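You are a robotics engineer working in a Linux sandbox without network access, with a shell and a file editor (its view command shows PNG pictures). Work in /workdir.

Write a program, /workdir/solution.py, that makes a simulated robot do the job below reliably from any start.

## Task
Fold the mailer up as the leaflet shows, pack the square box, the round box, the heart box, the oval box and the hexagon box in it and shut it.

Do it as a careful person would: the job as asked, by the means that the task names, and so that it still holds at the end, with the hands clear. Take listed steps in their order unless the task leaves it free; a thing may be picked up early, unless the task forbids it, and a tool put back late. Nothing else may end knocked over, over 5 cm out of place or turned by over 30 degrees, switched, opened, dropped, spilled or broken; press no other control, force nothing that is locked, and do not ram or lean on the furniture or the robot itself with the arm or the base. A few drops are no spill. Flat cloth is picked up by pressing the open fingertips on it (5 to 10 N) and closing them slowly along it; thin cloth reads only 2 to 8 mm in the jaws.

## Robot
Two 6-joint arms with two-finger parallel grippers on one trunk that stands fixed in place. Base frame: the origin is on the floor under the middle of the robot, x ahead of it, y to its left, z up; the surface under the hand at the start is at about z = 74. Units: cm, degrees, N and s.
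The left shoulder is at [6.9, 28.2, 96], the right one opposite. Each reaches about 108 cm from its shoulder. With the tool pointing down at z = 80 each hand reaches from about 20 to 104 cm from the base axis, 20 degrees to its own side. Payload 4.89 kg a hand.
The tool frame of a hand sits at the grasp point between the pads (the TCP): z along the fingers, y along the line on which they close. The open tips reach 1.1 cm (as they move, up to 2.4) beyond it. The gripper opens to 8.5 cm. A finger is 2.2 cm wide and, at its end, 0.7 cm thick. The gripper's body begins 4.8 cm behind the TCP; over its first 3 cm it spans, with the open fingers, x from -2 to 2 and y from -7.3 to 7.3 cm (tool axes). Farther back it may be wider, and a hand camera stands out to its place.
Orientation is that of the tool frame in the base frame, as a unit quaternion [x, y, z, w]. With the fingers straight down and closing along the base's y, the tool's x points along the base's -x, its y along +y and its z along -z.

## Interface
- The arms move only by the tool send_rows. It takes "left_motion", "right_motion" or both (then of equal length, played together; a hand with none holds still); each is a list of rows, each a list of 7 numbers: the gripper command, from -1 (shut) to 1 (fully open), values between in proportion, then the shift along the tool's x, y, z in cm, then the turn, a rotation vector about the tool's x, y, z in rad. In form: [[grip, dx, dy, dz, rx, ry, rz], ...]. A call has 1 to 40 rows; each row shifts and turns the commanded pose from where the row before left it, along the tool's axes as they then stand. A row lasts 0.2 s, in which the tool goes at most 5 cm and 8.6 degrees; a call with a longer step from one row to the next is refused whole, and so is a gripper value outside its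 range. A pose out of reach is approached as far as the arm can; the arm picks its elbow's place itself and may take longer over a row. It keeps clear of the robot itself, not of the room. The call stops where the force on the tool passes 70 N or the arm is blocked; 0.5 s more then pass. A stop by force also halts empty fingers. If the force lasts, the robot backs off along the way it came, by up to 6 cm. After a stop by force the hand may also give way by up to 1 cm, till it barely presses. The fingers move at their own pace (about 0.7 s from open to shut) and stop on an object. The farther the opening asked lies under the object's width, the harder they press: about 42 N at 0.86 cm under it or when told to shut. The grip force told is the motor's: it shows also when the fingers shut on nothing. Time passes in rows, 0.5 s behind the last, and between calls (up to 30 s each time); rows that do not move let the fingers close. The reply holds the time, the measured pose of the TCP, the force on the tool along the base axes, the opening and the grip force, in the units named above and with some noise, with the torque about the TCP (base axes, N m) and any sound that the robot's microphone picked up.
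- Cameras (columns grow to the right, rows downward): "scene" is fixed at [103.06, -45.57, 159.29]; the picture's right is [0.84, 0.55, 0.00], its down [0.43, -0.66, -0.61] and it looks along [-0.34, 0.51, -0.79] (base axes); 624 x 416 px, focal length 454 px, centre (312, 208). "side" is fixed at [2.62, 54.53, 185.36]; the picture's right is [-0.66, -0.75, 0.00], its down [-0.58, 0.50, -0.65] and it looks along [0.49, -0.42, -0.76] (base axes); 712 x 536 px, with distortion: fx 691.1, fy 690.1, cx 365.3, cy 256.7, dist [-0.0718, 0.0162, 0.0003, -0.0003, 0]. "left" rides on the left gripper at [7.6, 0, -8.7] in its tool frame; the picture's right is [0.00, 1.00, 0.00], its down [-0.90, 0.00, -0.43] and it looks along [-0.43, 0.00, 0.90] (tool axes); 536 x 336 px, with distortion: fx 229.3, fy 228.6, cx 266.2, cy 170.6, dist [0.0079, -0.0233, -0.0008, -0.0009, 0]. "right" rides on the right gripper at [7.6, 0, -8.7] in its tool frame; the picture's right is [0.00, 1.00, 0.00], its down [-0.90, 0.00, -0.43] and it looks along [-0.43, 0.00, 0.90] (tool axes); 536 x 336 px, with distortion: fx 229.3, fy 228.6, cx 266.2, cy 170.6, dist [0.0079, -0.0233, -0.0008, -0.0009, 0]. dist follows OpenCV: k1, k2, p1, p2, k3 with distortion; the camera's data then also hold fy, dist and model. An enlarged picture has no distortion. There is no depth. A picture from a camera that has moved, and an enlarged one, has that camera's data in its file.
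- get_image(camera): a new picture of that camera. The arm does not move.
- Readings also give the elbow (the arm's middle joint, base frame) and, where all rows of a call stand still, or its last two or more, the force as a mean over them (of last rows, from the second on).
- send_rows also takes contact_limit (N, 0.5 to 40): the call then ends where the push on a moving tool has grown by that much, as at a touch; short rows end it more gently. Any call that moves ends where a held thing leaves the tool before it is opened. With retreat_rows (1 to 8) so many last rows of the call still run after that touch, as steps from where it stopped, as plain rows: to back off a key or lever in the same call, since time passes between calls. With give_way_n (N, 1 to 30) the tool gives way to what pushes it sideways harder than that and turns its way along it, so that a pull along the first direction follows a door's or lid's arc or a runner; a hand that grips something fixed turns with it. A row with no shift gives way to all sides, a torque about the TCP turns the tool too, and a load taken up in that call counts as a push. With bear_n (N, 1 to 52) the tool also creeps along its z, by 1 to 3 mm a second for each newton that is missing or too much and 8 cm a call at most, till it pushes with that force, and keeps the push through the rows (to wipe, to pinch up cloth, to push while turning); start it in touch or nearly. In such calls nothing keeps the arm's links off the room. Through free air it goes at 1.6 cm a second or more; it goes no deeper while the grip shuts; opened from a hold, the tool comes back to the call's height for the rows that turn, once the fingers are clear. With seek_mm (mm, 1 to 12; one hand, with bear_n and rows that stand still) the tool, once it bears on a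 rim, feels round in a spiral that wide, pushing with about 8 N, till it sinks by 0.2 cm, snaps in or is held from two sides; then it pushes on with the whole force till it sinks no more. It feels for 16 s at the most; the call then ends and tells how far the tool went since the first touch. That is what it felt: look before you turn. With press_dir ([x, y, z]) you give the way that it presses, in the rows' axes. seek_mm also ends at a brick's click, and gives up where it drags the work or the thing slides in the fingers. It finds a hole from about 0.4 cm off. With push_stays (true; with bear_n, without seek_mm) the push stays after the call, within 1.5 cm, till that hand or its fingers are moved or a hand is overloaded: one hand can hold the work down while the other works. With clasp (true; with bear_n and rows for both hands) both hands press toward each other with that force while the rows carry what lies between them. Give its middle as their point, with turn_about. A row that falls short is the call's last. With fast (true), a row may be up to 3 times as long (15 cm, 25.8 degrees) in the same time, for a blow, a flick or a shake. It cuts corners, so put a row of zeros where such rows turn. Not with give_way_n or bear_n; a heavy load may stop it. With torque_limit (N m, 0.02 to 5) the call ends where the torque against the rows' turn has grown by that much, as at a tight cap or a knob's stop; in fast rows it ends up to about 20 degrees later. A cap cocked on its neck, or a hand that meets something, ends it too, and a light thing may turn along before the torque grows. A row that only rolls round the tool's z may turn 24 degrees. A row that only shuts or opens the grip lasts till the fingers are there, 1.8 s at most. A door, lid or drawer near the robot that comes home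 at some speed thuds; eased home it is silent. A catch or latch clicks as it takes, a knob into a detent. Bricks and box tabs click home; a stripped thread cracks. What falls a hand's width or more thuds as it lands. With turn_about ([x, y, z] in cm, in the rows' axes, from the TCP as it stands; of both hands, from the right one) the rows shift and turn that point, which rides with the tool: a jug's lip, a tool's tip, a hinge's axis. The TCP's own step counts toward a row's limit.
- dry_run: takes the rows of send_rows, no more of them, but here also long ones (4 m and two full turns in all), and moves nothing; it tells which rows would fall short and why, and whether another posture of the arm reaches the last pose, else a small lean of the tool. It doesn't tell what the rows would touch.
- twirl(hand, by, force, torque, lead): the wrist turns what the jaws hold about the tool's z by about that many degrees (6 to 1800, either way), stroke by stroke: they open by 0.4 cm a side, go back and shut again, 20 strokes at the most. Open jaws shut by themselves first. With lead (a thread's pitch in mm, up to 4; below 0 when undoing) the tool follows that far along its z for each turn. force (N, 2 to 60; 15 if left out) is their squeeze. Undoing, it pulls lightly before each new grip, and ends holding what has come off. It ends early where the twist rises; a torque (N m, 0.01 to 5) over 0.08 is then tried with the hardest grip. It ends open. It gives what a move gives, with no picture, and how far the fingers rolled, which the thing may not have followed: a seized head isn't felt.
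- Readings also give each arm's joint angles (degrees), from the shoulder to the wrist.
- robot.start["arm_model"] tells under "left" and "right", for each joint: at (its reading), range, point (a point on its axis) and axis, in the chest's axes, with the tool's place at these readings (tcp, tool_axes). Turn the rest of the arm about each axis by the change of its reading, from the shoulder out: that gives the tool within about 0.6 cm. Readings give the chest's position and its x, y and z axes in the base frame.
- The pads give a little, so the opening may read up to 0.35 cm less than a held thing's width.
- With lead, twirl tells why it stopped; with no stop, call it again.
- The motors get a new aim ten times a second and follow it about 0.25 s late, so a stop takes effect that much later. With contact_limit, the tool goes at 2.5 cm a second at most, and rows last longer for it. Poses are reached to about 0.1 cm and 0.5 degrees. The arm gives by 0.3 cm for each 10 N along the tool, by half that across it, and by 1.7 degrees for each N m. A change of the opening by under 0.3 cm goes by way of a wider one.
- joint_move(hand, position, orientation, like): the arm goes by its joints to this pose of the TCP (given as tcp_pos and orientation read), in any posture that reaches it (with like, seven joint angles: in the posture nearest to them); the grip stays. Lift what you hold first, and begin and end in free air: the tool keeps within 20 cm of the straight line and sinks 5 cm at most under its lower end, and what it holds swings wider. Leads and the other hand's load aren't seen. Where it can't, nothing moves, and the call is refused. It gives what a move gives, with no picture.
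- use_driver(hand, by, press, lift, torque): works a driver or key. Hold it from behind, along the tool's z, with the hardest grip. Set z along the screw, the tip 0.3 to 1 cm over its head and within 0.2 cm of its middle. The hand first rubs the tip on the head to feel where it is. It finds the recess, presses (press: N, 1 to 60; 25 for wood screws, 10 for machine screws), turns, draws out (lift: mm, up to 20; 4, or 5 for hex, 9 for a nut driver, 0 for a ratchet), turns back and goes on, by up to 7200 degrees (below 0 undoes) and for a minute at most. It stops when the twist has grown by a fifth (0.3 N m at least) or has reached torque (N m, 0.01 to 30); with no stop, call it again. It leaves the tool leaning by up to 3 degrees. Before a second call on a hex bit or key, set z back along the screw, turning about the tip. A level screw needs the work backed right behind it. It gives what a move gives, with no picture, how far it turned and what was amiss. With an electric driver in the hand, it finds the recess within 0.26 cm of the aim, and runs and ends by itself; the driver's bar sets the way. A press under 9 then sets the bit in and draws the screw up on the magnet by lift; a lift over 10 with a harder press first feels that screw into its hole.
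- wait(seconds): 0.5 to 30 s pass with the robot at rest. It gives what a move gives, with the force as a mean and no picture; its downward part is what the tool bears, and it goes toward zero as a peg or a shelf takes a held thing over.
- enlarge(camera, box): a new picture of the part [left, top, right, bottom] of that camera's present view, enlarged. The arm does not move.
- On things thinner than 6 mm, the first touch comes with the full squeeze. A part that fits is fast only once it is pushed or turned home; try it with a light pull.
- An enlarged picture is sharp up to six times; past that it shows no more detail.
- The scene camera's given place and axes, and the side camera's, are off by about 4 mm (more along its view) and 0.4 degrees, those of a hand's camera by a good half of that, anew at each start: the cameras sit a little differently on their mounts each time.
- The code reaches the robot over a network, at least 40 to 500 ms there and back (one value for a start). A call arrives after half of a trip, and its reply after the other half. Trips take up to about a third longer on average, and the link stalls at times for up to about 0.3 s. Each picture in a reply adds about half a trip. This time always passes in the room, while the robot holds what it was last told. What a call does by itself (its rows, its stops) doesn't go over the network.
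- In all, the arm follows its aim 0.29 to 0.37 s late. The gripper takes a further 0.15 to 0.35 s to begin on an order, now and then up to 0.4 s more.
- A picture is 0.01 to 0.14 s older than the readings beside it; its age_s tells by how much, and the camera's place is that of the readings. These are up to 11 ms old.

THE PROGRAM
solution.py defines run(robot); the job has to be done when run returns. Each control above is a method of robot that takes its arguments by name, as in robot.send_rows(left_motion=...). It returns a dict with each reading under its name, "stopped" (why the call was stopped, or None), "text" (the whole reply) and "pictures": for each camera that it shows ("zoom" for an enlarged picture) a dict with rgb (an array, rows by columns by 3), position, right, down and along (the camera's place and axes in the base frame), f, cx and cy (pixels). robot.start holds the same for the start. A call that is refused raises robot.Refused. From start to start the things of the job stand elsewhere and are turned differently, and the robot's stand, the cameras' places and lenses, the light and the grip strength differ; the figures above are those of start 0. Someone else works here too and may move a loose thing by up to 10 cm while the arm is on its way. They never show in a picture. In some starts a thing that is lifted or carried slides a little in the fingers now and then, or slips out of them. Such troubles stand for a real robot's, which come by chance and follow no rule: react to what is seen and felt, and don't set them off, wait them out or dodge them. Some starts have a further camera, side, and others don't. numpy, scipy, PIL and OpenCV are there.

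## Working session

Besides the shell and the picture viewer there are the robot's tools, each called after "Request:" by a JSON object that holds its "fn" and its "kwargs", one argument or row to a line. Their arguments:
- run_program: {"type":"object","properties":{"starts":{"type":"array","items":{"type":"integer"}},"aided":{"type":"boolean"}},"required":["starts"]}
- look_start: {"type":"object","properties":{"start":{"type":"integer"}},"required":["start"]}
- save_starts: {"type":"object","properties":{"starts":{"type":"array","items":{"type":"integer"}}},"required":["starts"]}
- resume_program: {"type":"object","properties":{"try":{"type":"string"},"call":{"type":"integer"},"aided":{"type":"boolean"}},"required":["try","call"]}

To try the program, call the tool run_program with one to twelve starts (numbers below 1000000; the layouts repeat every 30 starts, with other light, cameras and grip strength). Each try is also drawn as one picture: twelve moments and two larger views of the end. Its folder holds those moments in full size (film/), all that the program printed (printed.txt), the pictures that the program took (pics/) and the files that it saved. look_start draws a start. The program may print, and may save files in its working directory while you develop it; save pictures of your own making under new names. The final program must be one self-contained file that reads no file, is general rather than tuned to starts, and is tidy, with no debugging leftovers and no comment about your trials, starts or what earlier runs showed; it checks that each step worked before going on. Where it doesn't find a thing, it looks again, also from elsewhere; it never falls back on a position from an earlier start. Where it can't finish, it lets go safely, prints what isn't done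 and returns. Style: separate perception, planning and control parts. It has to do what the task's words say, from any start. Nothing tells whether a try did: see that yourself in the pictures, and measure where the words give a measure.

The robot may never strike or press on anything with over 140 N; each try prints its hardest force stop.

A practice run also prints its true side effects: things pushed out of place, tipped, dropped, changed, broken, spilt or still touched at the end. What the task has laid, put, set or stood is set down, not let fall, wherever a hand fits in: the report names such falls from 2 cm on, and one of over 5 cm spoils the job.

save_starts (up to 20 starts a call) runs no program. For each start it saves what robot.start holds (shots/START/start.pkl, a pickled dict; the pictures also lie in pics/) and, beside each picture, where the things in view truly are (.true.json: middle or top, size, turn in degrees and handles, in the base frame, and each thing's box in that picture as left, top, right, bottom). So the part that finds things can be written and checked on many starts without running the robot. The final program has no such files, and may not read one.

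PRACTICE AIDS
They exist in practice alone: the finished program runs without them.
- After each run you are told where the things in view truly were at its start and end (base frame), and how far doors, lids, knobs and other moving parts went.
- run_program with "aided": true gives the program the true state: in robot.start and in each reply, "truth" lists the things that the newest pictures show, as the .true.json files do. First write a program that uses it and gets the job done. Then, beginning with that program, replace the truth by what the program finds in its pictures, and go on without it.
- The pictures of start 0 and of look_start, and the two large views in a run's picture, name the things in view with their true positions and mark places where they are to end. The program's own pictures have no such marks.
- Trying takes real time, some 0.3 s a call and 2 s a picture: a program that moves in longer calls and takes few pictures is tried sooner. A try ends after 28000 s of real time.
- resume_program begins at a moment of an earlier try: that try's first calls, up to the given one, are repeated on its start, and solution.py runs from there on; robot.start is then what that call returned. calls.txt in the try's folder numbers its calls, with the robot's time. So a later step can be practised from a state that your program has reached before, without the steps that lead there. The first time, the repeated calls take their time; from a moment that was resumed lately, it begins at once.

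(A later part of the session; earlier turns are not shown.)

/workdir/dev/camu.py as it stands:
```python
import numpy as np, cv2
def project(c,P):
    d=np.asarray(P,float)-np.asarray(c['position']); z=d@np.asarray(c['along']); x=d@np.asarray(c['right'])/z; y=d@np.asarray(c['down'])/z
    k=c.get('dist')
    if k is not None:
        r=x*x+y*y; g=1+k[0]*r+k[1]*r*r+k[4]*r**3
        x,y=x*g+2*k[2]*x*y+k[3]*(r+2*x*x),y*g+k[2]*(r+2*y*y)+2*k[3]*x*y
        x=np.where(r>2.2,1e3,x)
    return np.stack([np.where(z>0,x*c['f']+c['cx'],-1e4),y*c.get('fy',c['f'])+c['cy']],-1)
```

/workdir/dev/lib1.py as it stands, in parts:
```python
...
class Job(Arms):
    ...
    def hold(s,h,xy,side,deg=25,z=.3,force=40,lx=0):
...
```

View /workdir/pics/m.png

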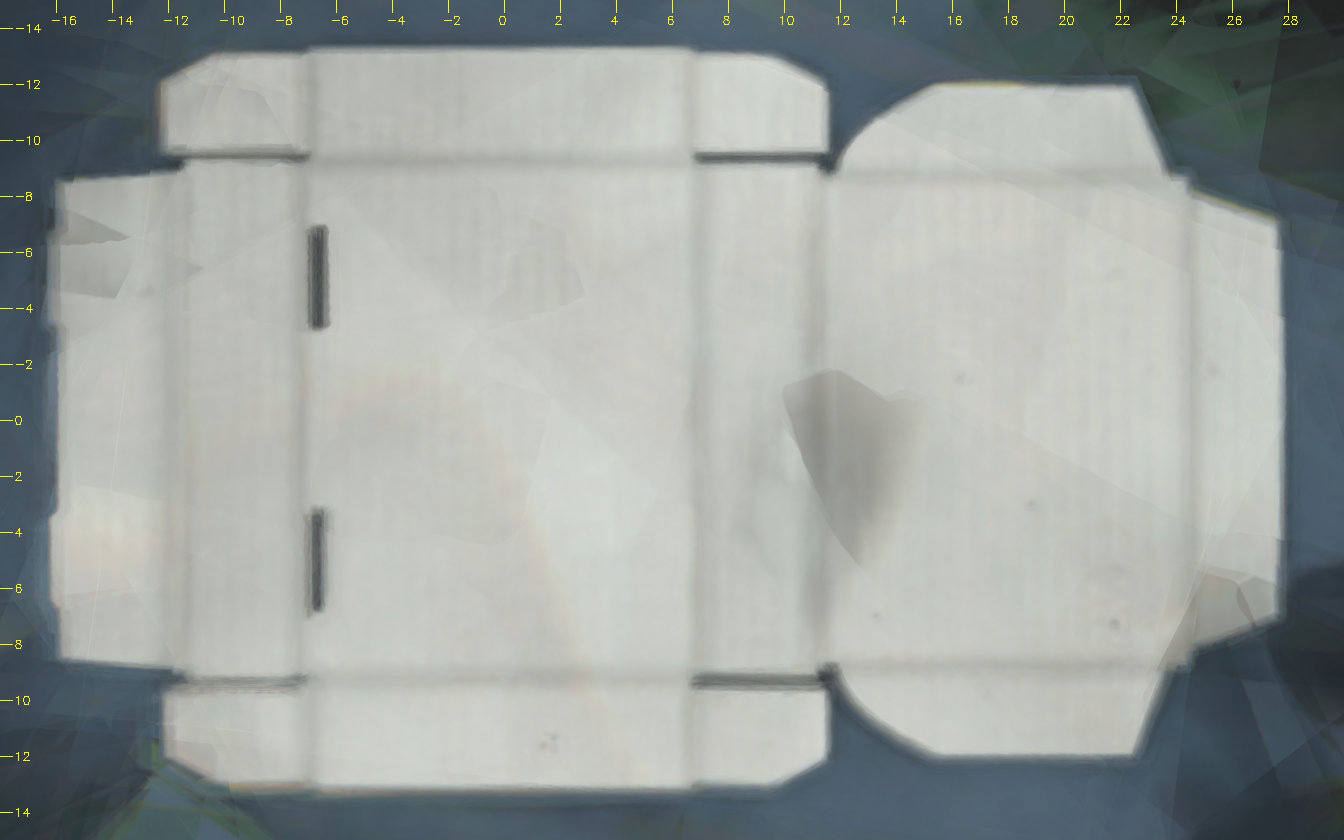

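```bash
cd /workdir; cat runs/032_start5/log_front.txt runs/032_start5/log_over.txt runs/032_start5/log_click.txt 2>/dev/null | sed 's/ t=[0-9.]*//; s/err=\[[^]]*\] re=[0-9.]* //' | cut -c1-150 | paste - - | cut -c1-230; grep -v "^  " runs/043_start5/log_back.txt | cut -c1-130; tail -3 runs/032_start5/log_ears.txt | cut -c1-150
```

```text
located [68.3 -8.9 74. ] 0.3200848237816558	hold 2 [-2.99  1.72 34.3 ] [-0.01 -9.12  0.86]
   down 1 -0.30333333333333334 [5.03 0.07] 5.6	   in 0 [ 4.  -0.3] [4.23 0.05] [6.4 5.5]
   in 1 [ 3.66 -0.25] [4.22 0.06] [13.1  6.4]	   in 2 [ 3.55 -0.17] [4.21 0.05] [15.2  2.9]
[74] r p=[ -0.06 -15.41   5.68] F=[ -3.56 -11.58  10.6 ] o=0.0 	    fw=0.3 iw=38.6 lfe=79.3 ls=83.5 rfe=80.2 rs=81.4 wt=14.2 [0.  0.  0.2] 0.0 0
   top [2.65 3.32]	[75] r p=[ -0.09 -17.66   2.64] F=[-0.1  0.2  0.2] o=0.0 
    fw=0.3 iw=15.0 lfe=79.3 ls=83.5 rfe=80.2 rs=81.4 wt=1.5 [0.  0.  0.2] 0.0 0	[76] r p=[ -0.04 -14.61   4.57] F=[ 0.97 -5.61 -2.3 ] o=0.0 
    fw=0.4 iw=47.3 lfe=79.3 ls=83.5 rfe=80.2 rs=81.4 wt=27.2 [0.  0.  0.2] 0.0 0	[77] r p=[ -0.01 -17.84  11.45] F=[-0.3 -0.2  0.2] o=0.0 
    fw=0.4 iw=23.5 lfe=79.3 ls=83.5 rfe=80.1 rs=81.4 wt=11.4 [0.  0.  0.2] 0.0 0	hold 2 [-1.59  2.31 25.6 ] [-0.07  2.49  0.69]
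[83] r p=[-10.29  -1.58   5.31] F=[-6.   -0.77  2.8 ] o=0.0 	    bw=0.2 fw=-0.0 lfe=79.3 ls=92.3 rfe=80.1 rs=81.4 [0.  0.  0.1] 0.0 0
[84] r p=[-12.19  -1.69  11.48] F=[ 0.4 -0.7 -0.2] o=0.0 	    bw=0.2 fw=-0.0 lfe=79.3 ls=88.5 rfe=80.1 rs=81.4 [0.  0.  0.1] 0.0 0
[86] r p=[10.25 -1.5   5.34] F=[6.1  0.07 0.5 ] o=0.0 	    bw=0.2 fw=-0.0 lfe=79.3 ls=88.5 rfe=80.1 rs=92.3 [0.  0.  0.1] 0.0 0
[87] r p=[12.3  -1.47 11.31] F=[ 0.1  0.2 -0.2] o=0.0 	    bw=0.2 fw=-0.0 lfe=79.3 ls=88.5 rfe=80.1 rs=87.1 [0.  0.  0.1] 0.0 0
[89] r p=[  0.07 -15.84   3.99] F=[ 0.99 -1.41  0.7 ] o=0.0 	    bw=0.2 fw=6.6 iw=28.1 ls=88.5 rfe=80.1 rs=87.1 wt=14.5 [0.  0.  0.1] 0.0 0
[90] r p=[  0.06 -14.99   5.69] F=[-0.41 -1.2  -1.5 ] o=0.0 	    bw=0.2 fw=14.2 iw=32.5 ls=88.5 rfe=80.1 rs=87.1 wt=18.4 [0.  0.  0.1] 0.0 0
[91] r p=[  0.05 -12.77   7.73] F=[-0.11 -1.9  -0.4 ] o=0.0 	    bw=0.2 fw=37.1 iw=35.6 ls=86.0 rfe=80.3 rs=86.0 wt=20.5 [0.  0.  0.1] 0.0 0
[92] r p=[ 0.02 -9.46  8.74] F=[ 1.49 -2.21  0.6 ] o=0.0 	    bw=0.2 fw=65.3 iw=36.6 lfe=85.0 ls=83.4 rfe=84.9 wt=20.9 [0.  0.  0.1] 0.0 0
[93] r p=[ 0.06 -6.9   8.67] F=[ 1.7  -0.61  3.6 ] o=0.0 	    bw=0.2 fw=81.1 iw=41.3 lfe=87.9 ls=83.3 rfe=87.9 wt=23.0 [0.  0.  0.1] 0.0 0
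[94] r p=[ 0.09 -5.89  7.78] F=[0.5 0.1 4.6] o=0.0 	    bw=0.2 fw=85.0 iw=53.2 lfe=88.7 ls=83.3 rfe=88.6 wt=28.4 [0.  0.  0.1] 0.0 0
[95] r p=[ -0.   -18.29  12.48] F=[-0.5 -0.5 -0.7] o=0.0 	    bw=0.2 fw=46.5 iw=28.1 lfe=80.3 ls=83.3 rs=83.0 wt=13.5 [0.  0.  0.1] 0.0 0
    bw=0.2 fw=46.5 iw=28.1 lbe=80.2 lfe=80.3 ls=83.3 rbe=80.3 rs=83.0 wt=13.5 [0.  0.  0.1] 0.0 0	[97] r p=[ -4.6  -14.66   6.96] F=[-0.1 -0.8  0.2] o=3.21 
    bw=0.2 fw=46.5 iw=28.0 lfe=80.3 ls=83.3 rs=83.0 wt=13.5 [0.  0.  0.1] 0.0 0	[98] r p=[ -4.43 -10.73   6.96] F=[ 1.19 -1.01  1.  ] o=3.21 
    bw=0.2 fw=69.2 iw=33.1 lfe=85.2 ls=82.0 rs=81.5 wt=16.7 [0.  0.  0.1] 0.0 0	[99] r p=[-4.5  -8.24  6.49] F=[ 0.69 -1.7   2.7 ] o=3.21 
    bw=0.2 fw=89.6 iw=37.3 lfe=90.3 ls=82.0 rs=81.5 wt=19.7 [0.  0.  0.1] 0.0 0	[100] r p=[-4.45 -7.4   6.34] F=[-2.92 -3.98  5.9 ] o=3.21 
    bw=0.2 fw=91.8 iw=49.6 lfe=100.8 ls=81.8 rs=81.4 wt=30.3 [0.  0.  0.1] 0.0 0	[101] r p=[-4.47 -6.54  6.19] F=[-3.7  -0.18 13.3 ] o=3.31 
    bw=0.2 fw=92.1 iw=55.9 lfe=104.5 ls=81.8 rs=81.6 wt=42.4 [0.  0.  0.1] 0.0 0	[102] r p=[-4.44 -5.82  5.15] F=[ 1.1  -0.41 10.2 ] o=3.36 
    bw=0.2 fw=90.5 iw=93.8 lfe=92.7 ls=84.1 rs=84.1 wt=43.8 [0.  0.  0.1] 0.0 0	[103] ['stopped in row 1 (right hand): the held thing left the tool; the commanded pose is now the measured one']
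[104] r p=[-4.39 -6.03  5.11] F=[-0.21 -2.1   5.3 ] o=2.58 	    bw=0.1 fw=90.7 iw=97.9 lfe=92.1 ls=84.7 rs=84.7 wt=38.0 [0.  0.  0.1] 0.0 0
[105] r p=[-4.38 -6.04  3.64] F=[ 0.6 -0.4  6.5] o=2.54 	    bw=0.1 fw=90.7 iw=109.2 lfe=91.6 ls=85.4 rs=85.4 wt=42.4 [0.  0.  0.1] 0.0 0
[107] r p=[-4.44 -6.74  3.41] F=[ 0.67 -5.4   3.6 ] o=0.93 	    bw=0.0 fw=90.8 iw=123.6 lfe=90.0 ls=86.9 rs=86.9 wt=55.4 [0.  0.1 0.1] 0.0 0
40.9	[108] r p=[-4.46 -6.79  3.39] F=[0.71 2.4  2.6 ] o=0.93 
    bw=-0.0 fw=90.7 iw=121.8 lfe=89.9 ls=87.1 rs=87.1 wt=57.4 [0.  0.  0.1] 0.0 0	[109] l p=[ 5.94 -6.49 11.53] F=[-0.1 -0.4  0.4] o=0.0 
    fw=90.7 iw=121.0 lfe=89.9 ls=87.2 rfe=89.9 rs=87.2 wt=58.2 [0.  0.  0.2] 0.0 0	[110] l p=[ 5.93 -6.44  7.86] F=[2.21 1.99 1.4 ] o=0.0 
    fw=90.6 iw=120.9 lfe=89.9 ls=87.3 rfe=89.9 rs=87.3 wt=58.4 [-0.  -0.1  0.2] 0.0 0	[111] l p=[ 5.96 -6.51  7.12] F=[-7.16  6.74 28.  ] o=0.0 
    fw=90.6 iw=119.9 lfe=89.9 ls=87.5 rfe=89.9 rs=87.5 wt=59.5 [ 0.1 -0.1  0.3] 0.0 1	[112] l p=[ 5.99 -6.54  7.11] F=[-9.25  8.65 38.4 ] o=0.0 
    fw=90.6 iw=119.6 lfe=89.9 ls=87.5 rfe=89.9 rs=87.5 wt=59.8 [ 0.1 -0.1  0.3] 0.0 1	[113] l p=[ 6.   -6.54  7.1 ] F=[-11.66   6.87  45.9 ] o=0.0 
    fw=90.6 iw=119.4 lfe=89.9 ls=87.6 rfe=89.9 rs=87.6 wt=60.0 [ 0.1 -0.1  0.3] 0.0 1	[114] r p=[-4.35 -7.01  3.33] F=[ 4.29 -1.42 -0.4 ] o=0.95 ['heard: click, click']
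    fw=89.8 iw=98.3 lfe=89.5 ls=88.6 rfe=89.5 rs=88.6 wt=82.3 [ 0.2 -0.1  0.3] 0.0 1	[115] r p=[-4.39 -6.96  3.35] F=[-0.31 -1.1  -1.2 ] o=2.2 
    fw=89.7 iw=85.7 lfe=89.5 ls=89.7 rfe=89.5 rs=89.7 wt=94.9 [ 0.2 -0.2  0.4] 0.0 2	[116] r p=[-4.59 -6.87 14.14] F=[-1.   -0.19  0.  ] o=2.2 
    bw=-1.1 fw=89.4 iw=85.4 lfe=89.5 ls=89.8 rfe=89.5 rs=89.8 wt=95.2 [ 0.3 -0.2  0.4] 0.0 2	[117] l p=[ 6.06 -6.4  14.04] F=[-1.    0.41 -0.1 ] o=0.0 
    fw=89.3 iw=85.9 lfe=89.5 ls=89.8 rfe=89.5 rs=89.8 wt=93.1 [ 0.3 -0.2  0.2] 0.0 0	    fw=89.3 iw=85.9 lbe=80.1 lfe=89.5 ls=89.8 rbe=80.2 rfe=89.5 rs=89.8 wt=93.1 [ 0.3 -0.2  0.2] 0.0 0
located [68.5 -9.1 74. ] 0.0
hold 2 [-3.7  1.  36. ] [1.94 4.37 0.77]
[170] t=412.1 l p=[-8.43 15.97  3.35] err=[-0.05  0.13 -0.06] re=1.6 F=[ 0.5 -0.6 -0.2] o=0.37 
[171] t=414.7 l p=[-8.33 14.25  6.51] err=[ 0.05  0.24 -0.25] re=1.5 F=[ 1.   4.3 -5.2] o=0.37 
[172] t=417.3 l p=[-8.32 11.22  8.95] err=[ 0.06  0.34 -0.13] re=1.5 F=[ 0.4  4.9 -5. ] o=0.37 
[173] t=419.8 l p=[-8.31  8.7   9.74] err=[ 0.07  0.35 -0.07] re=1.7 F=[-1.6  7.2 -1.8] o=0.37 
[174] t=422.0 l p=[-8.32  6.58  9.87] err=[0.06 0.35 0.03] re=1.7 F=[-3.8  8.6  0.2] o=0.37 
[175] t=429.8 l p=[-8.3   6.53  9.88] err=[0.08 0.3  0.04] re=1.6 F=[-2.6  5.4 -0.6] o=0.37 
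[176] t=432.2 l p=[-8.22  9.47  9.  ] err=[0.16 0.01 0.09] re=1.6 F=[ 0.  -2.2  1.3] o=0.37 
[177] t=433.6 l p=[-8.27  9.45  8.87] err=[ 0.11 -0.01 -0.04] re=0.5 F=[0.5 0.5 0.4] o=2.46 
[178] t=435.0 l p=[-8.27  9.54  8.92] err=[0.11 0.08 0.01] re=0.5 F=[ 0.1 -0.8  0.1] o=2.46 
[180] t=439.4 l p=[-14.19   9.5   22.83] err=[ 0.08 -0.04 -0.09] re=0.0 F=[ 0.2 -0.4 -0.2] o=2.46 
[59] t=164.4 l p=[ 7.06 10.24 10.85] err=[-0.15  0.01 -0.07] re=0.2 F=[-1.4   0.31  0.1 ] o=0.0 
    lfe=79.3 ls=83.6 rbe=80.3 rfe=80.2 rs=81.4 [-0.1  0.   0.1] 0.0 0
    bw=0.0 iw=-0.0 l=-0.1 lbe=80.3 rbe=80.3 rfe=80.2 rlw=0.3 rs=81.4 wt=-0.0 [-0.1  0.   0.1] 0.0 0
```

```bash
cd /workdir; cat > tmp3.py <<'E'
import sys,pickle,glob,json; sys.path.insert(0,'dev')
import numpy as np,cv2
from camu import project
from scipy.spatial.transform import Rotation as Rot
np.set_printoptions(precision=2,suppress=True,linewidth=200)
S={};lens=set()
for n in range(20):
    s=pickle.load(open(f'shots/{n}/start.pkl','rb')); T={}
    for f in glob.glob(f'shots/{n}/pics/*.true.json'):
        for t in json.load(open(f))['things']: T[t['name']]=t
    for h in('left','right'):
        c=s['pictures'][h]; R=Rot.from_quat(s[h+'_orientation']).as_matrix(); lens.add((c['f'],c['cx'],c['rgb'].shape,tuple(np.round(R.T@(c['position']-s[h+'_tcp_pos']),0))))
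        im=cv2.GaussianBlur(c['rgb'],(0,0),.8).astype(np.float32); lo,hi=im.min(-1),im.max(-1)
        k=(lo>.7*hi)&(hi<252); k&=lo>=np.percentile(lo[k],90); w=im[k].mean(0); g=w.mean()/w
        hsv=cv2.cvtColor(im*g.astype(np.float32),cv2.COLOR_RGB2HSV)
        def add(name,P):
            uv=project(c,P).reshape(-1,2); uv=uv[(uv[:,0]>3)&(uv[:,0]<530)&(uv[:,1]>3)&((uv[:,1]<195)|((abs(uv[:,0]-266)<65)&(uv[:,1]<300)))].round().astype(int)
            S.setdefault(name,[]).extend(hsv[uv[:,1],uv[:,0]])
        G=np.random.uniform(-1,1,(60,3))
        for k,t in T.items():
            if k.endswith('box'): add(k,t['centre']+G*[1,1,1])
        m=T['mailer']; M=Rot.from_euler('z',m['yaw'],degrees=True).as_matrix()
        add('card',m['centre']+(G*[8,10,0]+[0,8,0])@M.T); add('mat',np.array([80,-52,74])+G*[8,3,0]); add('mat',np.array([80,53,74])+G*[8,2,0]); add('floor',np.array([45,0,74])+G*[8,50,0])
        r=(hsv[...,0]>15)&(hsv[...,0]<50)&(hsv[...,1]>.25)&(hsv[...,2]>50); r=cv2.erode(r.astype(np.uint8),np.ones((3,25)))>0; S.setdefault('rim',[]).extend(hsv[r][::20])
print(lens)
for k,v in S.items():
    v=np.array(v); 
    if k=='heart box': v[:,0]=(v[:,0]+180)%360-180
    q=np.percentile(v,[2,10,50,90,98],axis=0); print(f'{k:12}',len(v),'H',q[:,0].round(),'S',q[:,1],'V',q[:,2].round())
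E
python3 tmp3.py
```

```text
{(229.3, 266.2, (336, 536, 3), (np.float64(8.0), np.float64(0.0), np.float64(-9.0)))}
square box   1089 H [109. 122. 149. 155. 157.] S [0.24 0.27 0.38 0.43 0.44] V [ 53.  64. 112. 142. 153.]
round box    815 H [43. 44. 45. 46. 48.] S [0.59 0.61 0.65 0.67 0.69] V [118. 178. 210. 224. 230.]
heart box    1138 H [-5. -4. -1.  4.  9.] S [0.55 0.58 0.63 0.66 0.69] V [ 81.  91. 163. 201. 220.]
oval box     815 H [266. 266. 269. 276. 279.] S [0.32 0.35 0.4  0.43 0.44] V [ 81. 102. 135. 148. 176.]
hexagon box  1252 H [20. 21. 23. 26. 28.] S [0.6  0.64 0.67 0.7  0.72] V [ 98. 107. 190. 235. 251.]
card         921 H [ 12.  34. 145. 272. 332.] S [0.   0.   0.01 0.02 0.03] V [126. 142. 210. 238. 253.]
mat          646 H [ 32. 151. 210. 213. 215.] S [0.23 0.29 0.31 0.34 0.42] V [ 56.  74. 112. 168. 194.]
floor        872 H [145. 148. 153. 159. 166.] S [0.14 0.17 0.24 0.3  0.34] V [ 53.  64.  96. 123. 146.]
rim          10191 H [29. 30. 32. 34. 36.] S [0.34 0.37 0.43 0.48 0.53] V [ 83. 102. 153. 200. 229.]
```

```bash
mkdir -p /workdir/src; cd /workdir; cat > src/a_model.py <<'E'
"""Fold a die-cut mailer, pack five small boxes in it and shut it.

The parts are: the model of the things, perception (hand cameras), planning
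(where to work and how to grasp), control (the two arms) and the job's steps.
Units are cm, degrees and N.  The mailer's own frame has its origin under the
middle of its floor, x across, y toward the lid and z up from the table.
"""
from collections import namedtuple

import cv2
import numpy as np
from scipy.ndimage import distance_transform_edt, map_coordinates
from scipy.optimize import least_squares
from scipy.spatial.transform import Rotation


# =============================================================================
# Model
# =============================================================================

TABLE = 74.0        # height of the work surface
CARD = 0.3          # thickness of the card
X, Y, Z = np.eye(3)


class Failure(Exception):
    """A step could not be brought to its end."""


def vec(*values):
    return np.array(values, float)


def unit(v):
    return np.asarray(v, float) / np.linalg.norm(v)


def sind(angle):
    return np.sin(np.radians(angle))


def cosd(angle):
    return np.cos(np.radians(angle))


def turn(axis, angle):
    return Rotation.from_rotvec(unit(axis) * np.radians(angle)).as_matrix()


def wrap(angle):
    return (angle + 180) % 360 - 180


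class Frame:
    """A frame on the table; mirrored if need be, so that its x points away from the robot."""

    def __init__(self, x, y, yaw, mirrored=False):
        self.pose = vec(x, y, yaw)
        self.mirrored = mirrored
        self.origin = vec(x, y, TABLE)
        self.axes = turn(Z, yaw) @ np.diag([1., -1. if mirrored else 1., 1.])

    def at(self, pose):
        return Frame(*pose, self.mirrored)

    def world(self, points):
        return np.asarray(points, float) @ self.axes.T + self.origin

    def local(self, points):
        return (np.asarray(points, float) - self.origin) @ self.axes


Panel = namedtuple('Panel', 'parent hinge outward outline')

FLOOR_X, FLOOR_Y = 9.15, 7.15       # half size of the floor, to its creases
WALL = 4.12                         # height of the walls
EAR_Y = 6.87                        # creases of the ears
ROLL_Y = -11.58                     # middle of the double crease on the front wall
LID_X, LID_Y, FLAP_Y = 8.7, FLOOR_Y + WALL, 24.58
TUCK = 3.3                          # depth of the lid's wings and flap


def _panels():
    def both(half):
        return np.array(half + [(-x, y) for x, y in reversed(half)])

    panels = {
        'floor': Panel(None, None, None, both([(FLOOR_X, -FLOOR_Y), (FLOOR_X, FLOOR_Y)])),
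        'front wall': Panel('floor', -FLOOR_Y * Y, -Y, both([(9.3, -11.25), (9.3, -FLOOR_Y)])),
        'wall top': Panel('front wall', -11.25 * Y, -Y, both([(9.0, -11.92), (9.0, -11.25)])),
        'inner wall': Panel('wall top', -11.92 * Y, -Y, both([
            (3.15, -15.9), (3.6, -16.24), (6.35, -16.24), (6.9, -15.9), (8.55, -15.9), (8.85, -11.92)])),
        'back wall': Panel('floor', FLOOR_Y * Y, Y, both([(9.25, FLOOR_Y), (9.25, LID_Y)])),
        'lid': Panel('back wall', LID_Y * Y, Y, both([(LID_X, LID_Y), (LID_X, FLAP_Y)])),
        'flap': Panel('lid', FLAP_Y * Y, Y, both([(8.1, FLAP_Y), (7.05, 27.8)])),
    }
    for place, s in (('near', -1), ('far', 1)):
        side, mirror = place + ' side', vec(s, 1)
        panels[side] = Panel('floor', s * FLOOR_X * X, s * X, mirror * [
            (FLOOR_X, -EAR_Y), (13.27, -EAR_Y), (13.27, EAR_Y), (FLOOR_X, EAR_Y)])
        panels[place + ' front ear'] = Panel(side, -EAR_Y * Y, -Y, mirror * [
            (9.55, -12.2), (12.05, -12.2), (13.08, -10.3), (13.08, -EAR_Y), (9.55, -EAR_Y)])
        panels[place + ' back ear'] = Panel(side, EAR_Y * Y, Y, mirror * [
            (9.55, EAR_Y), (13.08, EAR_Y), (13.08, 9.65), (12.05, 11.6), (9.55, 11.6)])
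        panels[place + ' wing'] = Panel('lid', s * LID_X * X, s * X, mirror * [
            (LID_X, 11.8), (9.57, 12.1), (10.4, 12.75), (11.3, 13.9), (12, 15.3), (12, 22.45), (LID_X, 23.7)])
    return panels


PANELS = _panels()
BLANK_MIDDLE = vec(0, 6, 0)


def panel_poses(frame, angles):
    """For each panel, the rotation and shift that take it from the flat blank into the room."""
    poses = {}
    for name, panel in PANELS.items():
        if panel.parent is None:
            poses[name] = frame.axes, frame.world([0, 0, CARD / 2])
        else:
            axes, origin = poses[panel.parent]
            fold = turn(np.cross(panel.outward, Z), angles.get(name, 0))
            poses[name] = axes @ fold, origin + axes @ (panel.hinge - fold @ panel.hinge)
    return poses


# A grip is the direction in which the jaws close, the width there and the point to hold.
Grip = namedtuple('Grip', 'angle width point')
Shape = namedtuple('Shape', 'outline height period grips hue hue_range saturation')


def _arc(middle, radii, first, last, count):
    angles = np.linspace(first, last, count)
    return np.c_[cosd(angles), sind(angles)] * radii + middle


def _grips(angles, width):
    return [Grip(angle, width, vec(0, 0)) for angle in angles]


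BOXES = {
    'square box': Shape(_arc(0, 2.97, 45, 315, 4), 3.0, 90, _grips((0, 90), 4.2), 140, 35, 0.2),
    'round box': Shape(_arc(0, 2.2, 0, 345, 24), 3.0, 1, _grips(range(0, 180, 15), 4.4), 48, 10, 0.48),
    'heart box': Shape(
        np.r_[[(-2.2, -2.2)], _arc((0.73, -0.73), 1.47, -90, 90, 9), _arc((-0.73, 0.73), 1.47, 0, 180, 9)],
        2.6, 360, [Grip(0, 4.4, vec(0, -0.5)), Grip(90, 4.4, vec(-0.5, 0))], -4, 17, 0.35),
    'oval box': Shape(_arc(0, (2.7, 1.8), 0, 345, 24), 2.8, 180, _grips((90,), 3.6), 280, 38, 0.2),
    'hexagon box': Shape(_arc(0, 2.5, 0, 300, 6), 3.0, 60, _grips((30, 90, 150), 4.33), 23, 9, 0.53),
}
BOX_RADIUS = 2.8    # a circle this wide holds any of them

E
cat > src/b_perception.py <<'E'

# =============================================================================
# Perception
# =============================================================================

FINGERS_IN_VIEW = np.array([    # what the open gripper hides of its camera's picture
    (0, 294), (28, 270), (86, 264), (136, 214), (158, 199), (186, 197), (197, 208), (197, 246), (174, 300),
    (218, 311), (314, 311), (358, 300), (335, 246), (337, 200), (372, 197), (392, 211), (448, 266),
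    (506, 272), (536, 305), (536, 336), (0, 336)])
MOUNT_SPREAD = vec(0.25, 0.25, 0.35, 0.25, 0.25, 0.25)     # how far off a hand camera may sit


class Camera:
    """What is learnt about one camera: its colour cast and the error of its mount."""

    def __init__(self, name):
        self.name = name
        self.gain = None
        self.mount = np.zeros(6)

    def balance(self, rgb):
        if self.gain is None:
            low, high = rgb.min(-1), rgb.max(-1)
            pale = (low > 0.7 * high) & (high < 252)
            white = rgb[pale & (low >= np.percentile(low[pale], 90))].mean(0)
            self.gain = (white.mean() / white).astype(np.float32)
        return rgb * self.gain


class View:
    """One picture, freed of distortion and colour cast."""

    def __init__(self, camera, picture):
        self.camera = camera
        self.given_place = vec(*picture['position'])
        self.given_axes = np.array([picture['right'], picture['down'], picture['along']], float)
        self.focal = vec(picture['f'], picture.get('fy', picture['f']))
        self.centre = vec(picture['cx'], picture['cy'])
        rgb = np.asarray(picture['rgb'], np.float32)
        valid = np.ones(rgb.shape[:2], np.float32)
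        if camera.name in ('left', 'right'):
            cv2.fillPoly(valid, [FINGERS_IN_VIEW], 0)
        if picture.get('dist') is not None:
            lens = np.diag([*self.focal, 1.])
            lens[:2, 2] = self.centre
            rgb, valid = (cv2.undistort(image, lens, vec(*picture['dist'])) for image in (rgb, valid))
        self.valid = valid > 0.99
        rgb = camera.balance(cv2.GaussianBlur(rgb, (0, 0), 0.7))
        self.whiteness = rgb.min(-1)
        self.hue, self.saturation, self.value = cv2.split(cv2.cvtColor(rgb, cv2.COLOR_RGB2HSV))
        self.card = self.valid & (self.saturation < 0.13) & (self.value > 45)
        self.mat = self.coloured(212, 22, 0.13)

    def coloured(self, hue, hue_range, saturation):
        return (self.valid & (np.abs(wrap(self.hue - hue)) < hue_range)
                & (self.saturation > saturation) & (self.value > 15))

    def pose(self):
        mount = self.camera.mount
        tilt = Rotation.from_rotvec(mount[3:], degrees=True).as_matrix()
        return self.given_place + mount[:3] @ self.given_axes, tilt @ self.given_axes

    def project(self, points):
        place, axes = self.pose()
        seen = (points - place) @ axes.T
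        return seen[..., :2] / np.maximum(seen[..., 2:], 0.5) * self.focal + self.centre

    def on_level(self, pixels, z):
        """Where the rays of these pixels meet the level z."""
        place, axes = self.pose()
        rays = (pixels - self.centre) / self.focal @ axes[:2] + axes[2]
        return place + rays * (z - place[2]) / np.minimum(rays[..., 2:], -1e-3)

    def paint(self, polygons):
        """Mask of the pixels that these polygons in the room cover."""
        mask = np.zeros(self.valid.shape, np.uint8)
        for polygon in polygons:
            cv2.fillPoly(mask, [np.round(self.project(polygon) * 16).astype(np.int32)], 1, shift=4)
        return mask > 0


def sample(image, pixels, order=0):
    return map_coordinates(image.astype(np.float32), [pixels[..., 1], pixels[..., 0]], order=order)


class TableMap:
    """The table seen from straight above, put together from several views."""

    CELL = 0.5
    CORNER = vec(40, -80)
    SIZE = (180, 320)
    RIM = 2.0       # bare wood around the mat

    def __init__(self, views):
        cells = np.stack(np.indices(self.SIZE), -1)
        self.xy = cells * self.CELL + self.CORNER
        points = np.dstack([self.xy, np.full(self.SIZE, TABLE)])
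        self.seen, self.card, self.mat = (
            sum(sample(getattr(view, layer), view.project(points)) for view in views)
            for layer in ('valid', 'card', 'mat'))
        mat = cv2.morphologyEx((self.mat > 0.6 * self.seen).astype(np.uint8), cv2.MORPH_OPEN, np.ones((5, 5)))
        count, labels, stats, _ = cv2.connectedComponentsWithStats(mat)
        wide = [i for i in range(1, count) if stats[i, cv2.CC_STAT_AREA] * self.CELL ** 2 > 300]
        if not wide:
            raise Failure('the table is not in view')
        mat = np.isin(labels, wide)
        hull = cv2.convexHull(cv2.findNonZero(mat.astype(np.uint8)))
        self.top = cv2.fillConvexPoly(np.zeros(self.SIZE, np.uint8), hull, 1) > 0
        self.edge = self._near_edge(mat)
        self.leaflet_distance = None

    def _near_edge(self, mat):
        """The x of the table's edge that faces the robot."""
        columns = np.flatnonzero(mat.any(0))
        first = mat.argmax(0)[columns]
        first = first[np.abs(first - np.percentile(first, 25)) <= 2]
        return self.CORNER[0] + (first.mean() - 0.5) * self.CELL - self.RIM

    def paint(self, polygons):
        mask = np.zeros(self.SIZE, np.uint8)
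        for polygon in polygons:
            cells = (polygon[:, :2] - self.CORNER) / self.CELL
            cv2.fillPoly(mask, [np.round(cells[:, ::-1] * 16).astype(np.int32)], 1, shift=4)
        return mask > 0

    def distance(self, mask):
        """Map of the distance to the nearest cell of a mask."""
        return distance_transform_edt(~mask) * self.CELL if mask.any() else np.full(self.SIZE, 99.)

    def read(self, layer, points):
        cells = (np.asarray(points)[..., :2] - self.CORNER) / self.CELL
        values = map_coordinates(layer.astype(float), cells.reshape(-1, 2).T, order=1, mode='nearest')
        return values.reshape(cells.shape[:-1])

    def mark_leaflet(self, frame):
        """Whatever else is white on the table is the leaflet on its stand."""
        away = self.distance(self.paint(flat_blank(frame))) > 1.5
        white = self.top & away & (self.card > 0) & (self.mat == 0)
        white = cv2.morphologyEx(white.astype(np.uint8), cv2.MORPH_OPEN, np.ones((3, 3)))
        self.leaflet_distance = self.distance(cv2.morphologyEx(white, cv2.MORPH_CLOSE, np.ones((15, 15))) > 0)

    def find_blank(self):
        """Rough frame of the flat blank: the place and turn at which its outline fits best."""
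        share = (2 * self.card - self.seen) / np.maximum(self.seen, 1)
        half, spot = 56, self.CORNER + 56 * self.CELL
        share = np.pad(share.astype(np.float32), half)
        best = (0.6, None)
        for yaw in range(-90, 270, 3):
            offset = turn(Z, yaw)[:2] @ BLANK_MIDDLE
            inside = self.paint(flat_blank(Frame(*(spot - offset), yaw)))[:2 * half, :2 * half]
            depth = distance_transform_edt(inside)
            band = inside & (depth < 6)
            ring = ~inside & (distance_transform_edt(~inside) < 4)
            pattern = (band / band.sum() - ring / ring.sum()) / 2
            scores = cv2.matchTemplate(share, pattern.astype(np.float32), cv2.TM_CCORR)
            cell = np.unravel_index(scores.argmax(), scores.shape)
            if scores[cell] > best[0]:
                mirrored = yaw > 90
                place = self.CORNER + vec(*cell) * self.CELL - offset
                best = scores[cell], Frame(*place, yaw - 180 * mirrored, mirrored)
        return best[1]


def flat_blank(frame):
    return [frame.world(np.c_[panel.outline, np.zeros(len(panel.outline))]) for panel in PANELS.values()]


def _edge_points(outline, spacing=0.4):
    """Points along a panel's edges, with the edges' directions and outward normals."""
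    points, tangents = [], []
    for a, b in zip(outline, np.roll(outline, -1, 0)):
        count = int(np.linalg.norm(b - a) / spacing)
        for i in range(1, count):
            points.append(a + (b - a) * i / count)
            tangents.append(unit(b - a))
    points, tangents = (np.c_[v, np.zeros(len(v))] for v in (np.array(points), np.array(tangents)))
    sense = np.sign(cv2.contourArea(outline.astype(np.float32), oriented=True))
    return points, tangents, sense * np.cross(tangents, Z)


EDGES = {name: _edge_points(panel.outline) for name, panel in PANELS.items()}


def _face(view, pose):
    """Offset from a panel's middle plane to the face that the camera sees."""
    axes, origin = pose
    return np.sign((view.pose()[0] - origin) @ axes[:, 2]) * CARD / 2 * Z


def silhouette(view, frame, angles):
    polygons = []
    for name, pose in panel_poses(frame, angles).items():
        outline = PANELS[name].outline
        polygons.append((np.c_[outline, np.zeros(len(outline))] + _face(view, pose)) @ pose[0].T + pose[1])
    return cv2.morphologyEx(view.paint(polygons).astype(np.uint8), cv2.MORPH_CLOSE, np.ones((5, 5))) > 0


def _match_edges(view, frame, angles, reach):
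    """Pair points of the mailer's silhouette with the card's edges in the picture."""
    cover = silhouette(view, frame, angles)
    steps = np.arange(-reach - 1, reach + 1.25, 0.5)
    matches, expected = [], 0
    for name, pose in panel_poses(frame, angles).items():
        flat, tangents, outward = EDGES[name]
        flat = flat + _face(view, pose)
        pixels, ahead, beyond = (view.project(p @ pose[0].T + pose[1])
                                 for p in (flat, flat + 0.1 * tangents, flat + 0.1 * outward))
        normals = (ahead - pixels)[:, ::-1] * (1, -1)
        normals /= np.linalg.norm(normals, axis=1, keepdims=True) + 1e-9
        normals *= np.sign(((beyond - pixels) * normals).sum(1, keepdims=True))
        lines = pixels[:, None] + steps[:, None] * normals[:, None]
        usable = sample(view.valid, lines).all(1)
        for margin in (2.5, 5):
            usable &= sample(cover, pixels + margin * normals) == 0
        profile = sample(view.whiteness, lines, 1)
        drop = profile[:, :-2] - profile[:, 2:]
        inside = sample(view.card, lines[:, 1:-1] - 2.5 * normals[:, None])
        strength = inside * drop / (profile[:, :-2] + 10)
        peak = steps[1:-1][(strength * (1 - 0.3 * np.abs(steps[1:-1]) / reach)).argmax(1)]
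        weights = np.maximum(drop, 0) ** 2 * (np.abs(steps[1:-1] - peak[:, None]) <= 2)
        offsets = weights @ steps[1:-1] / (weights.sum(1) + 1e-9)
        found = usable & (strength.max(1) > 0.07)
        expected += usable.sum()
        if found.any():
            matches.append((view, name, flat[found], normals[found],
                            (pixels + offsets[:, None] * normals)[found]))
    return matches, expected


def fit_mailer(views, frame, angles, free=(), calibrate=False):
    """Fit the mailer's place, the free hinges and, if asked, the cameras' mounts to the views.

    Returns the frame, the angles and the share of the silhouette that lies on edges of card.
    """
    cameras = list({view.camera.name: view.camera for view in views}.values()) if calibrate else []
    first = np.r_[frame.pose, [angles[name] for name in free], *[camera.mount for camera in cameras]]
    prior = np.r_[first[:3 + len(free)], np.zeros(6 * len(cameras))]
    spread = np.r_[3, 3, 10, [3] * len(free), np.tile(MOUNT_SPREAD / 4, len(cameras))]

    def unpack(values):
        for camera, mount in zip(cameras, values[3 + len(free):].reshape(-1, 6)):
            camera.mount = mount.copy()
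        return frame.at(values[:3]), {**angles, **dict(zip(free, values[3:]))}

    def gaps(values, matches):
        poses = panel_poses(*unpack(values))
        return np.concatenate([[]] + [
            ((view.project(flat @ poses[name][0].T + poses[name][1]) - pixels) * normals).sum(1)
            for view, name, flat, normals, pixels in matches])

    values = first
    for reach in (12, 8, 4, 3):
        found = [_match_edges(view, *unpack(values), reach) for view in views]
        matches = [match for some, _ in found for match in some]
        scale = reach / 4

        def errors(trial):
            gap = gaps(trial, matches) / scale
            return np.r_[scale * np.sign(gap) * np.sqrt(np.log1p(gap ** 2)), (trial - prior) / spread]

        values = least_squares(errors, values, max_nfev=12).x
    hits = (np.abs(gaps(values, matches)) < 1.5).sum()
    return *unpack(values), hits / max(sum(count for _, count in found), 40)


def hinge_angle(views, frame, angles, name):
    """Rough angle of one hinge: that at which the silhouette covers the card best."""
    def score(angle):
        total = -0.3 * abs(angle - angles[name])
        for view in views:
            cover = silhouette(view, frame, {**angles, name: angle})
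            total += 2 * (cover & view.card).sum() - (cover & view.valid).sum()
        return total

    return max(range(0, 125, 5), key=score)


def _box_faces(shape, pose, floor):
    ring = Frame(*pose).world(np.c_[shape.outline, np.full(len(shape.outline), floor)])
    top = ring + shape.height * Z
    sides = np.stack([ring, np.roll(ring, 1, 0), np.roll(top, 1, 0), top], 1)
    return [top, *sides]


def _fit_box(view, shape, blob, floor):
    """Place and turn at which an upright box covers the blob best, and how well it does."""
    def middle(mask):
        rows, columns = np.nonzero(mask)
        return view.on_level(vec(columns.mean(), rows.mean()), TABLE + floor + shape.height / 2)[:2]

    goal = middle(blob)

    def trial(yaw):
        place = goal
        for _ in range(2):
            cover = view.paint(_box_faces(shape, (*place, yaw), floor))
            if not cover.any():
                return 0, None
            place = place + goal - middle(cover)
        cover = view.paint(_box_faces(shape, (*place, yaw), floor))
        return (cover & blob).sum() / (cover | blob).sum(), vec(*place, yaw)

    best = max(map(trial, range(0, shape.period, 12)), key=lambda result: result[0])
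    if best[1] is not None and shape.period > 1:
        best = max(map(trial, best[1][2] + np.arange(-8, 9, 2)), key=lambda result: result[0])
    return best


def find_box(view, name, table, floor=0.):
    """How well the box shows in this view (0 to 1) and its x, y and turn."""
    shape = BOXES[name]
    mask = view.coloured(shape.hue, shape.hue_range, shape.saturation)
    rows, columns = np.nonzero(mask)
    ground = view.on_level(np.c_[columns, rows], TABLE)
    mask[rows, columns] = table.read(table.distance(table.top), ground) < table.RIM - 0.5 + 2 * (shape.hue < 90)
    mask = cv2.morphologyEx(mask.astype(np.uint8), cv2.MORPH_OPEN, np.ones((2, 2)), anchor=(0, 0))
    mask = cv2.morphologyEx(mask, cv2.MORPH_CLOSE, np.ones((5, 5)))
    best = 0, None
    for contour in cv2.findContours(mask, cv2.RETR_EXTERNAL, cv2.CHAIN_APPROX_SIMPLE)[0]:
        area = cv2.contourArea(view.on_level(contour[:, 0], TABLE + 1.5)[:, :2].astype(np.float32))
        if 7 < area < 70:
            blob = cv2.drawContours(np.zeros_like(mask), [contour], 0, 1, cv2.FILLED) > 0
            best = max(best, _fit_box(view, shape, blob, floor), key=lambda result: result[0])
    return best

E
sed -i 's/cv2.MORPH_OPEN, np.ones((2, 2)), anchor=(0, 0))/cv2.MORPH_OPEN, np.ones((3, 3)))/' src/b_perception.py
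cat > tv.py <<'E'
import pickle,time,glob,json
exec(open('src/a_model.py').read()+open('src/b_perception.py').read())
np.set_printoptions(precision=2,suppress=True,linewidth=200)
ims=[]
for n in(3,6,10,13,15,17):
    D=pickle.load(open(f'runs/044_start{n}/views.pkl','rb')); C={h:Camera(h) for h in('left','right')}; T=D['T']
    Vs=[(v[0],View(C[v[1]],v[2]),v) for v in D['views']]
    t=time.time(); sv=[v for k,v,_ in Vs if k=='survey']; tm=TableMap(sv); fr=tm.find_blank(); t1=time.time()-t
    true=vec(*D['c'][:2],np.degrees(np.arctan2(D['M'][1,0],D['M'][0,0]))%180); d=lambda f:np.r_[(f.pose-true)[:2],(f.pose[2]-true[2]+90)%180-90]
    f1,_,q=fit_mailer(sv,fr,{}); t=time.time()
    f2,_,q2=fit_mailer([v for k,v,_ in Vs if k in('calib','survey')],f1,{},calibrate=True)
    print(n,'edge',round(tm.edge,2),fr.mirrored,d(fr),d(f1),round(q,2),d(f2),round(q2,2),'t',round(t1,1),round(time.time()-t,1),C['left'].mount,C['right'].mount)
    print('    single',*[f"{fit_mailer([v],f2,{})[0].pose-f2.pose}" for k,v,_ in Vs if k=='calib'])
    tm.mark_leaflet(f2); t=time.time()
    def err(b,r): 
        if r[1] is None: return 'none'
        off=turn(Z,r[1][2])[:2,:2]@vec(.06,.06) if b[0]=='h' and b[1:3]=='ea' else 0
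        return f"{b[:3]} {r[0]:.2f} {r[1][:2]-T[b]['centre'][:2]} {(r[1][2]-T[b]['yaw'])%BOXES[b].period:.0f}"
    print('    survey',*[err(b,max((find_box(v,b,tm) for v in sv),key=lambda r:r[0])) for b in BOXES],round(time.time()-t,1))
    print('    close ',*[err(k,find_box(v,k,tm)) for k,v,_ in Vs if k in BOXES])
    im=np.dstack([tm.card/np.maximum(tm.seen,1)*255,tm.top*90,(tm.leaflet_distance==0)*255]).astype(np.uint8); ims.append(cv2.resize(im,None,fx=1.5,fy=1.5))
cv2.imwrite('pics/m.png',np.vstack([np.hstack(ims[:3]),np.hstack(ims[3:])]))
E
python3 tv.py
```

```text
3 edge 63.99 False [-0.18  0.15 -0.28] [-0.18 -0.14 -0.04] 0.99 [-0.03 -0.03  0.1 ] 0.99 t 0.7 3.5 [-0.02 -0.14  0.46 -0.01  0.03  0.09] [ 0.09  0.05  0.02  0.1  -0.    0.11]
    single [ 0.    0.03 -0.08] [-0.01  0.02 -0.06] [ 0.01 -0.01 -0.01] [ 0.03 -0.02 -0.02] [ 0.02 -0.01  0.04] [-0.01 -0.    0.01]
    survey squ 0.93 [ 0.08 -0.24] 4 rou 0.81 [ 0.04 -0.23] 0 hea 0.92 [-0.05  0.74] 35 ova 0.95 [ 0.05 -0.14] 2 hex 0.91 [-0.04 -0.34] 55 1.5
    close  squ 0.89 [-0.1  -0.22] 4 hea 0.96 [-0.11  0.69] 47 hex 0.91 [-0.05 -0.15] 3 rou 0.92 [ 0.09 -0.19] 0 ova 0.97 [ 0.11 -0.1 ] 4
6 edge 59.11 False [-0.1   0.    0.14] [-0.04 -0.06  0.17] 0.99 [0.02 0.12 0.06] 0.99 t 0.7 3.5 [-0.01  0.12  0.08  0.   -0.15 -0.02] [-0.06 -0.07 -0.32  0.08 -0.02 -0.13]
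    single [0.03 0.01 0.05] [-0.02 -0.02 -0.03] [ 0.02  0.02 -0.02] [-0.    0.   -0.03] [-0.01 -0.   -0.06] [0.   0.03 0.04]
    survey squ 0.89 [0.08 0.22] 89 rou 0.76 [-0.08  0.05] 0 hea 0.88 [-0.92 -0.07] 53 ova 0.95 [0.1  0.07] 2 hex 0.76 [0.03 0.08] 11 1.6
    close  squ 0.73 [-0.31  0.17] 87 hea 0.89 [-0.92 -0.04] 41 hex 0.88 [0.1  0.11] 5 rou 0.90 [-0.01  0.07] 0 ova 0.97 [0.03 0.05] 2
10 edge 69.04 False [-0.06 -0.28 -0.42] [-0.16 -0.35 -0.24] 0.95 [-0.09 -0.   -0.22] 0.99 t 0.7 3.3 [ 0.27  0.17 -0.16  0.16 -0.34 -0.16] [ 0.07 -0.01  0.03  0.05 -0.16  0.  ]
    single [ 0.01  0.02 -0.08] [-0.    0.02 -0.07] [-0.    0.01  0.03] [ 0.01 -0.01  0.  ] [-0.01  0.04  0.05] [0.01 0.   0.02]
    survey squ 0.86 [ 0.01 -0.01] 84 rou 0.82 [0.04 0.2 ] 0 hea 0.91 [0.39 0.73] 39 ova 0.91 [-0.04 -0.09] 9 hex 0.79 [ 0.01 -0.14] 29 1.5
    close  squ 0.76 [-0.28  0.26] 88 hea 0.96 [0.4  0.79] 45 hex 0.87 [0.06 0.07] 53 rou 0.90 [-0.01 -0.03] 0 ova 0.96 [ 0.02 -0.05] 179
13 edge 64.02 True [0.06 0.13 1.32] [-0.1   0.22 -0.11] 1.0 [-0.06 -0.03 -0.09] 0.99 t 0.7 4.1 [-0.01  0.07 -0.    0.08  0.14 -0.03] [-0.17 -0.03  0.18 -0.03  0.11 -0.01]
    single [0.   0.04 0.03] [ 0.02 -0.09 -0.05] [ 0.01  0.02 -0.02] [-0.03 -0.01  0.06] [-0.01  0.   -0.  ] [ 0.02 -0.    0.02]
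    survey squ 0.93 [0.02 0.14] 89 rou 0.82 [-0.11 -0.03] 0 hea 0.85 [-0.2  -0.29] 160 ova 0.93 [-0.06  0.06] 178 hex 0.77 [0.09 0.06] 35 1.8
    close  squ 0.74 [-0.47  0.07] 1 hex 0.88 [-0.02  0.14] 7 rou 0.90 [-0.12  0.03] 0
15 edge 63.85 False [0.01 0.21 0.76] [-0.18  0.04 -0.05] 0.98 [-0.11  0.15 -0.03] 0.99 t 0.8 3.9 [ 0.06 -0.15 -0.02  0.08 -0.05  0.06] [ 0.18 -0.08  0.24  0.07  0.   -0.03]
    single [ 0.02 -0.   -0.  ] [ 0.    0.04 -0.03] [0.01 0.02 0.  ] [ 0.01 -0.03  0.05] [-0.01  0.01 -0.02] [ 0.03 -0.01  0.  ]
    survey squ 0.92 [-0.12 -0.02] 2 rou 0.92 [-0.23  0.04] 0 hea 0.94 [-0.77  0.64] 48 ova 0.96 [-0.07 -0.03] 0 hex 0.88 [-0.18 -0.01] 13 1.8
    close  squ 0.96 [-0.06  0.05] 2 rou 0.93 [-0.18  0.03] 0 hea 0.96 [-0.72  0.56] 46 hex 0.92 [-0.04  0.02] 57 ova 0.96 [-0.06  0.04] 178
17 edge 58.81 False [ 0.05 -0.2   0.44] [-0.32 -0.32  0.02] 0.73 [-0.06  0.02  0.09] 0.99 t 0.8 3.8 [-0.02 -0.12  0.04  0.11  0.25  0.07] [ 0.37 -0.    0.31  0.15 -0.1  -0.01]
    single [ 0.01 -0.01 -0.03] [-0.01  0.04 -0.06] [ 0.01  0.   -0.  ] [ 0.01 -0.02 -0.04] [0.01 0.02 0.03] [ 0.01 -0.01  0.02]
    survey squ 0.89 [ 0.16 -0.08] 2 rou 0.85 [0.01 0.09] 0 hea 0.90 [0.65 0.71] 41 ova 0.94 [ 0.07 -0.13] 1 hex 0.77 [-0.04 -0.07] 32 1.8
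    close  squ 0.77 [-0.13  0.16] 88 hea 0.95 [0.53 0.68] 45 rou 0.90 [ 0.01 -0.02] 0 ova 0.97 [0.07 0.03] 179
```

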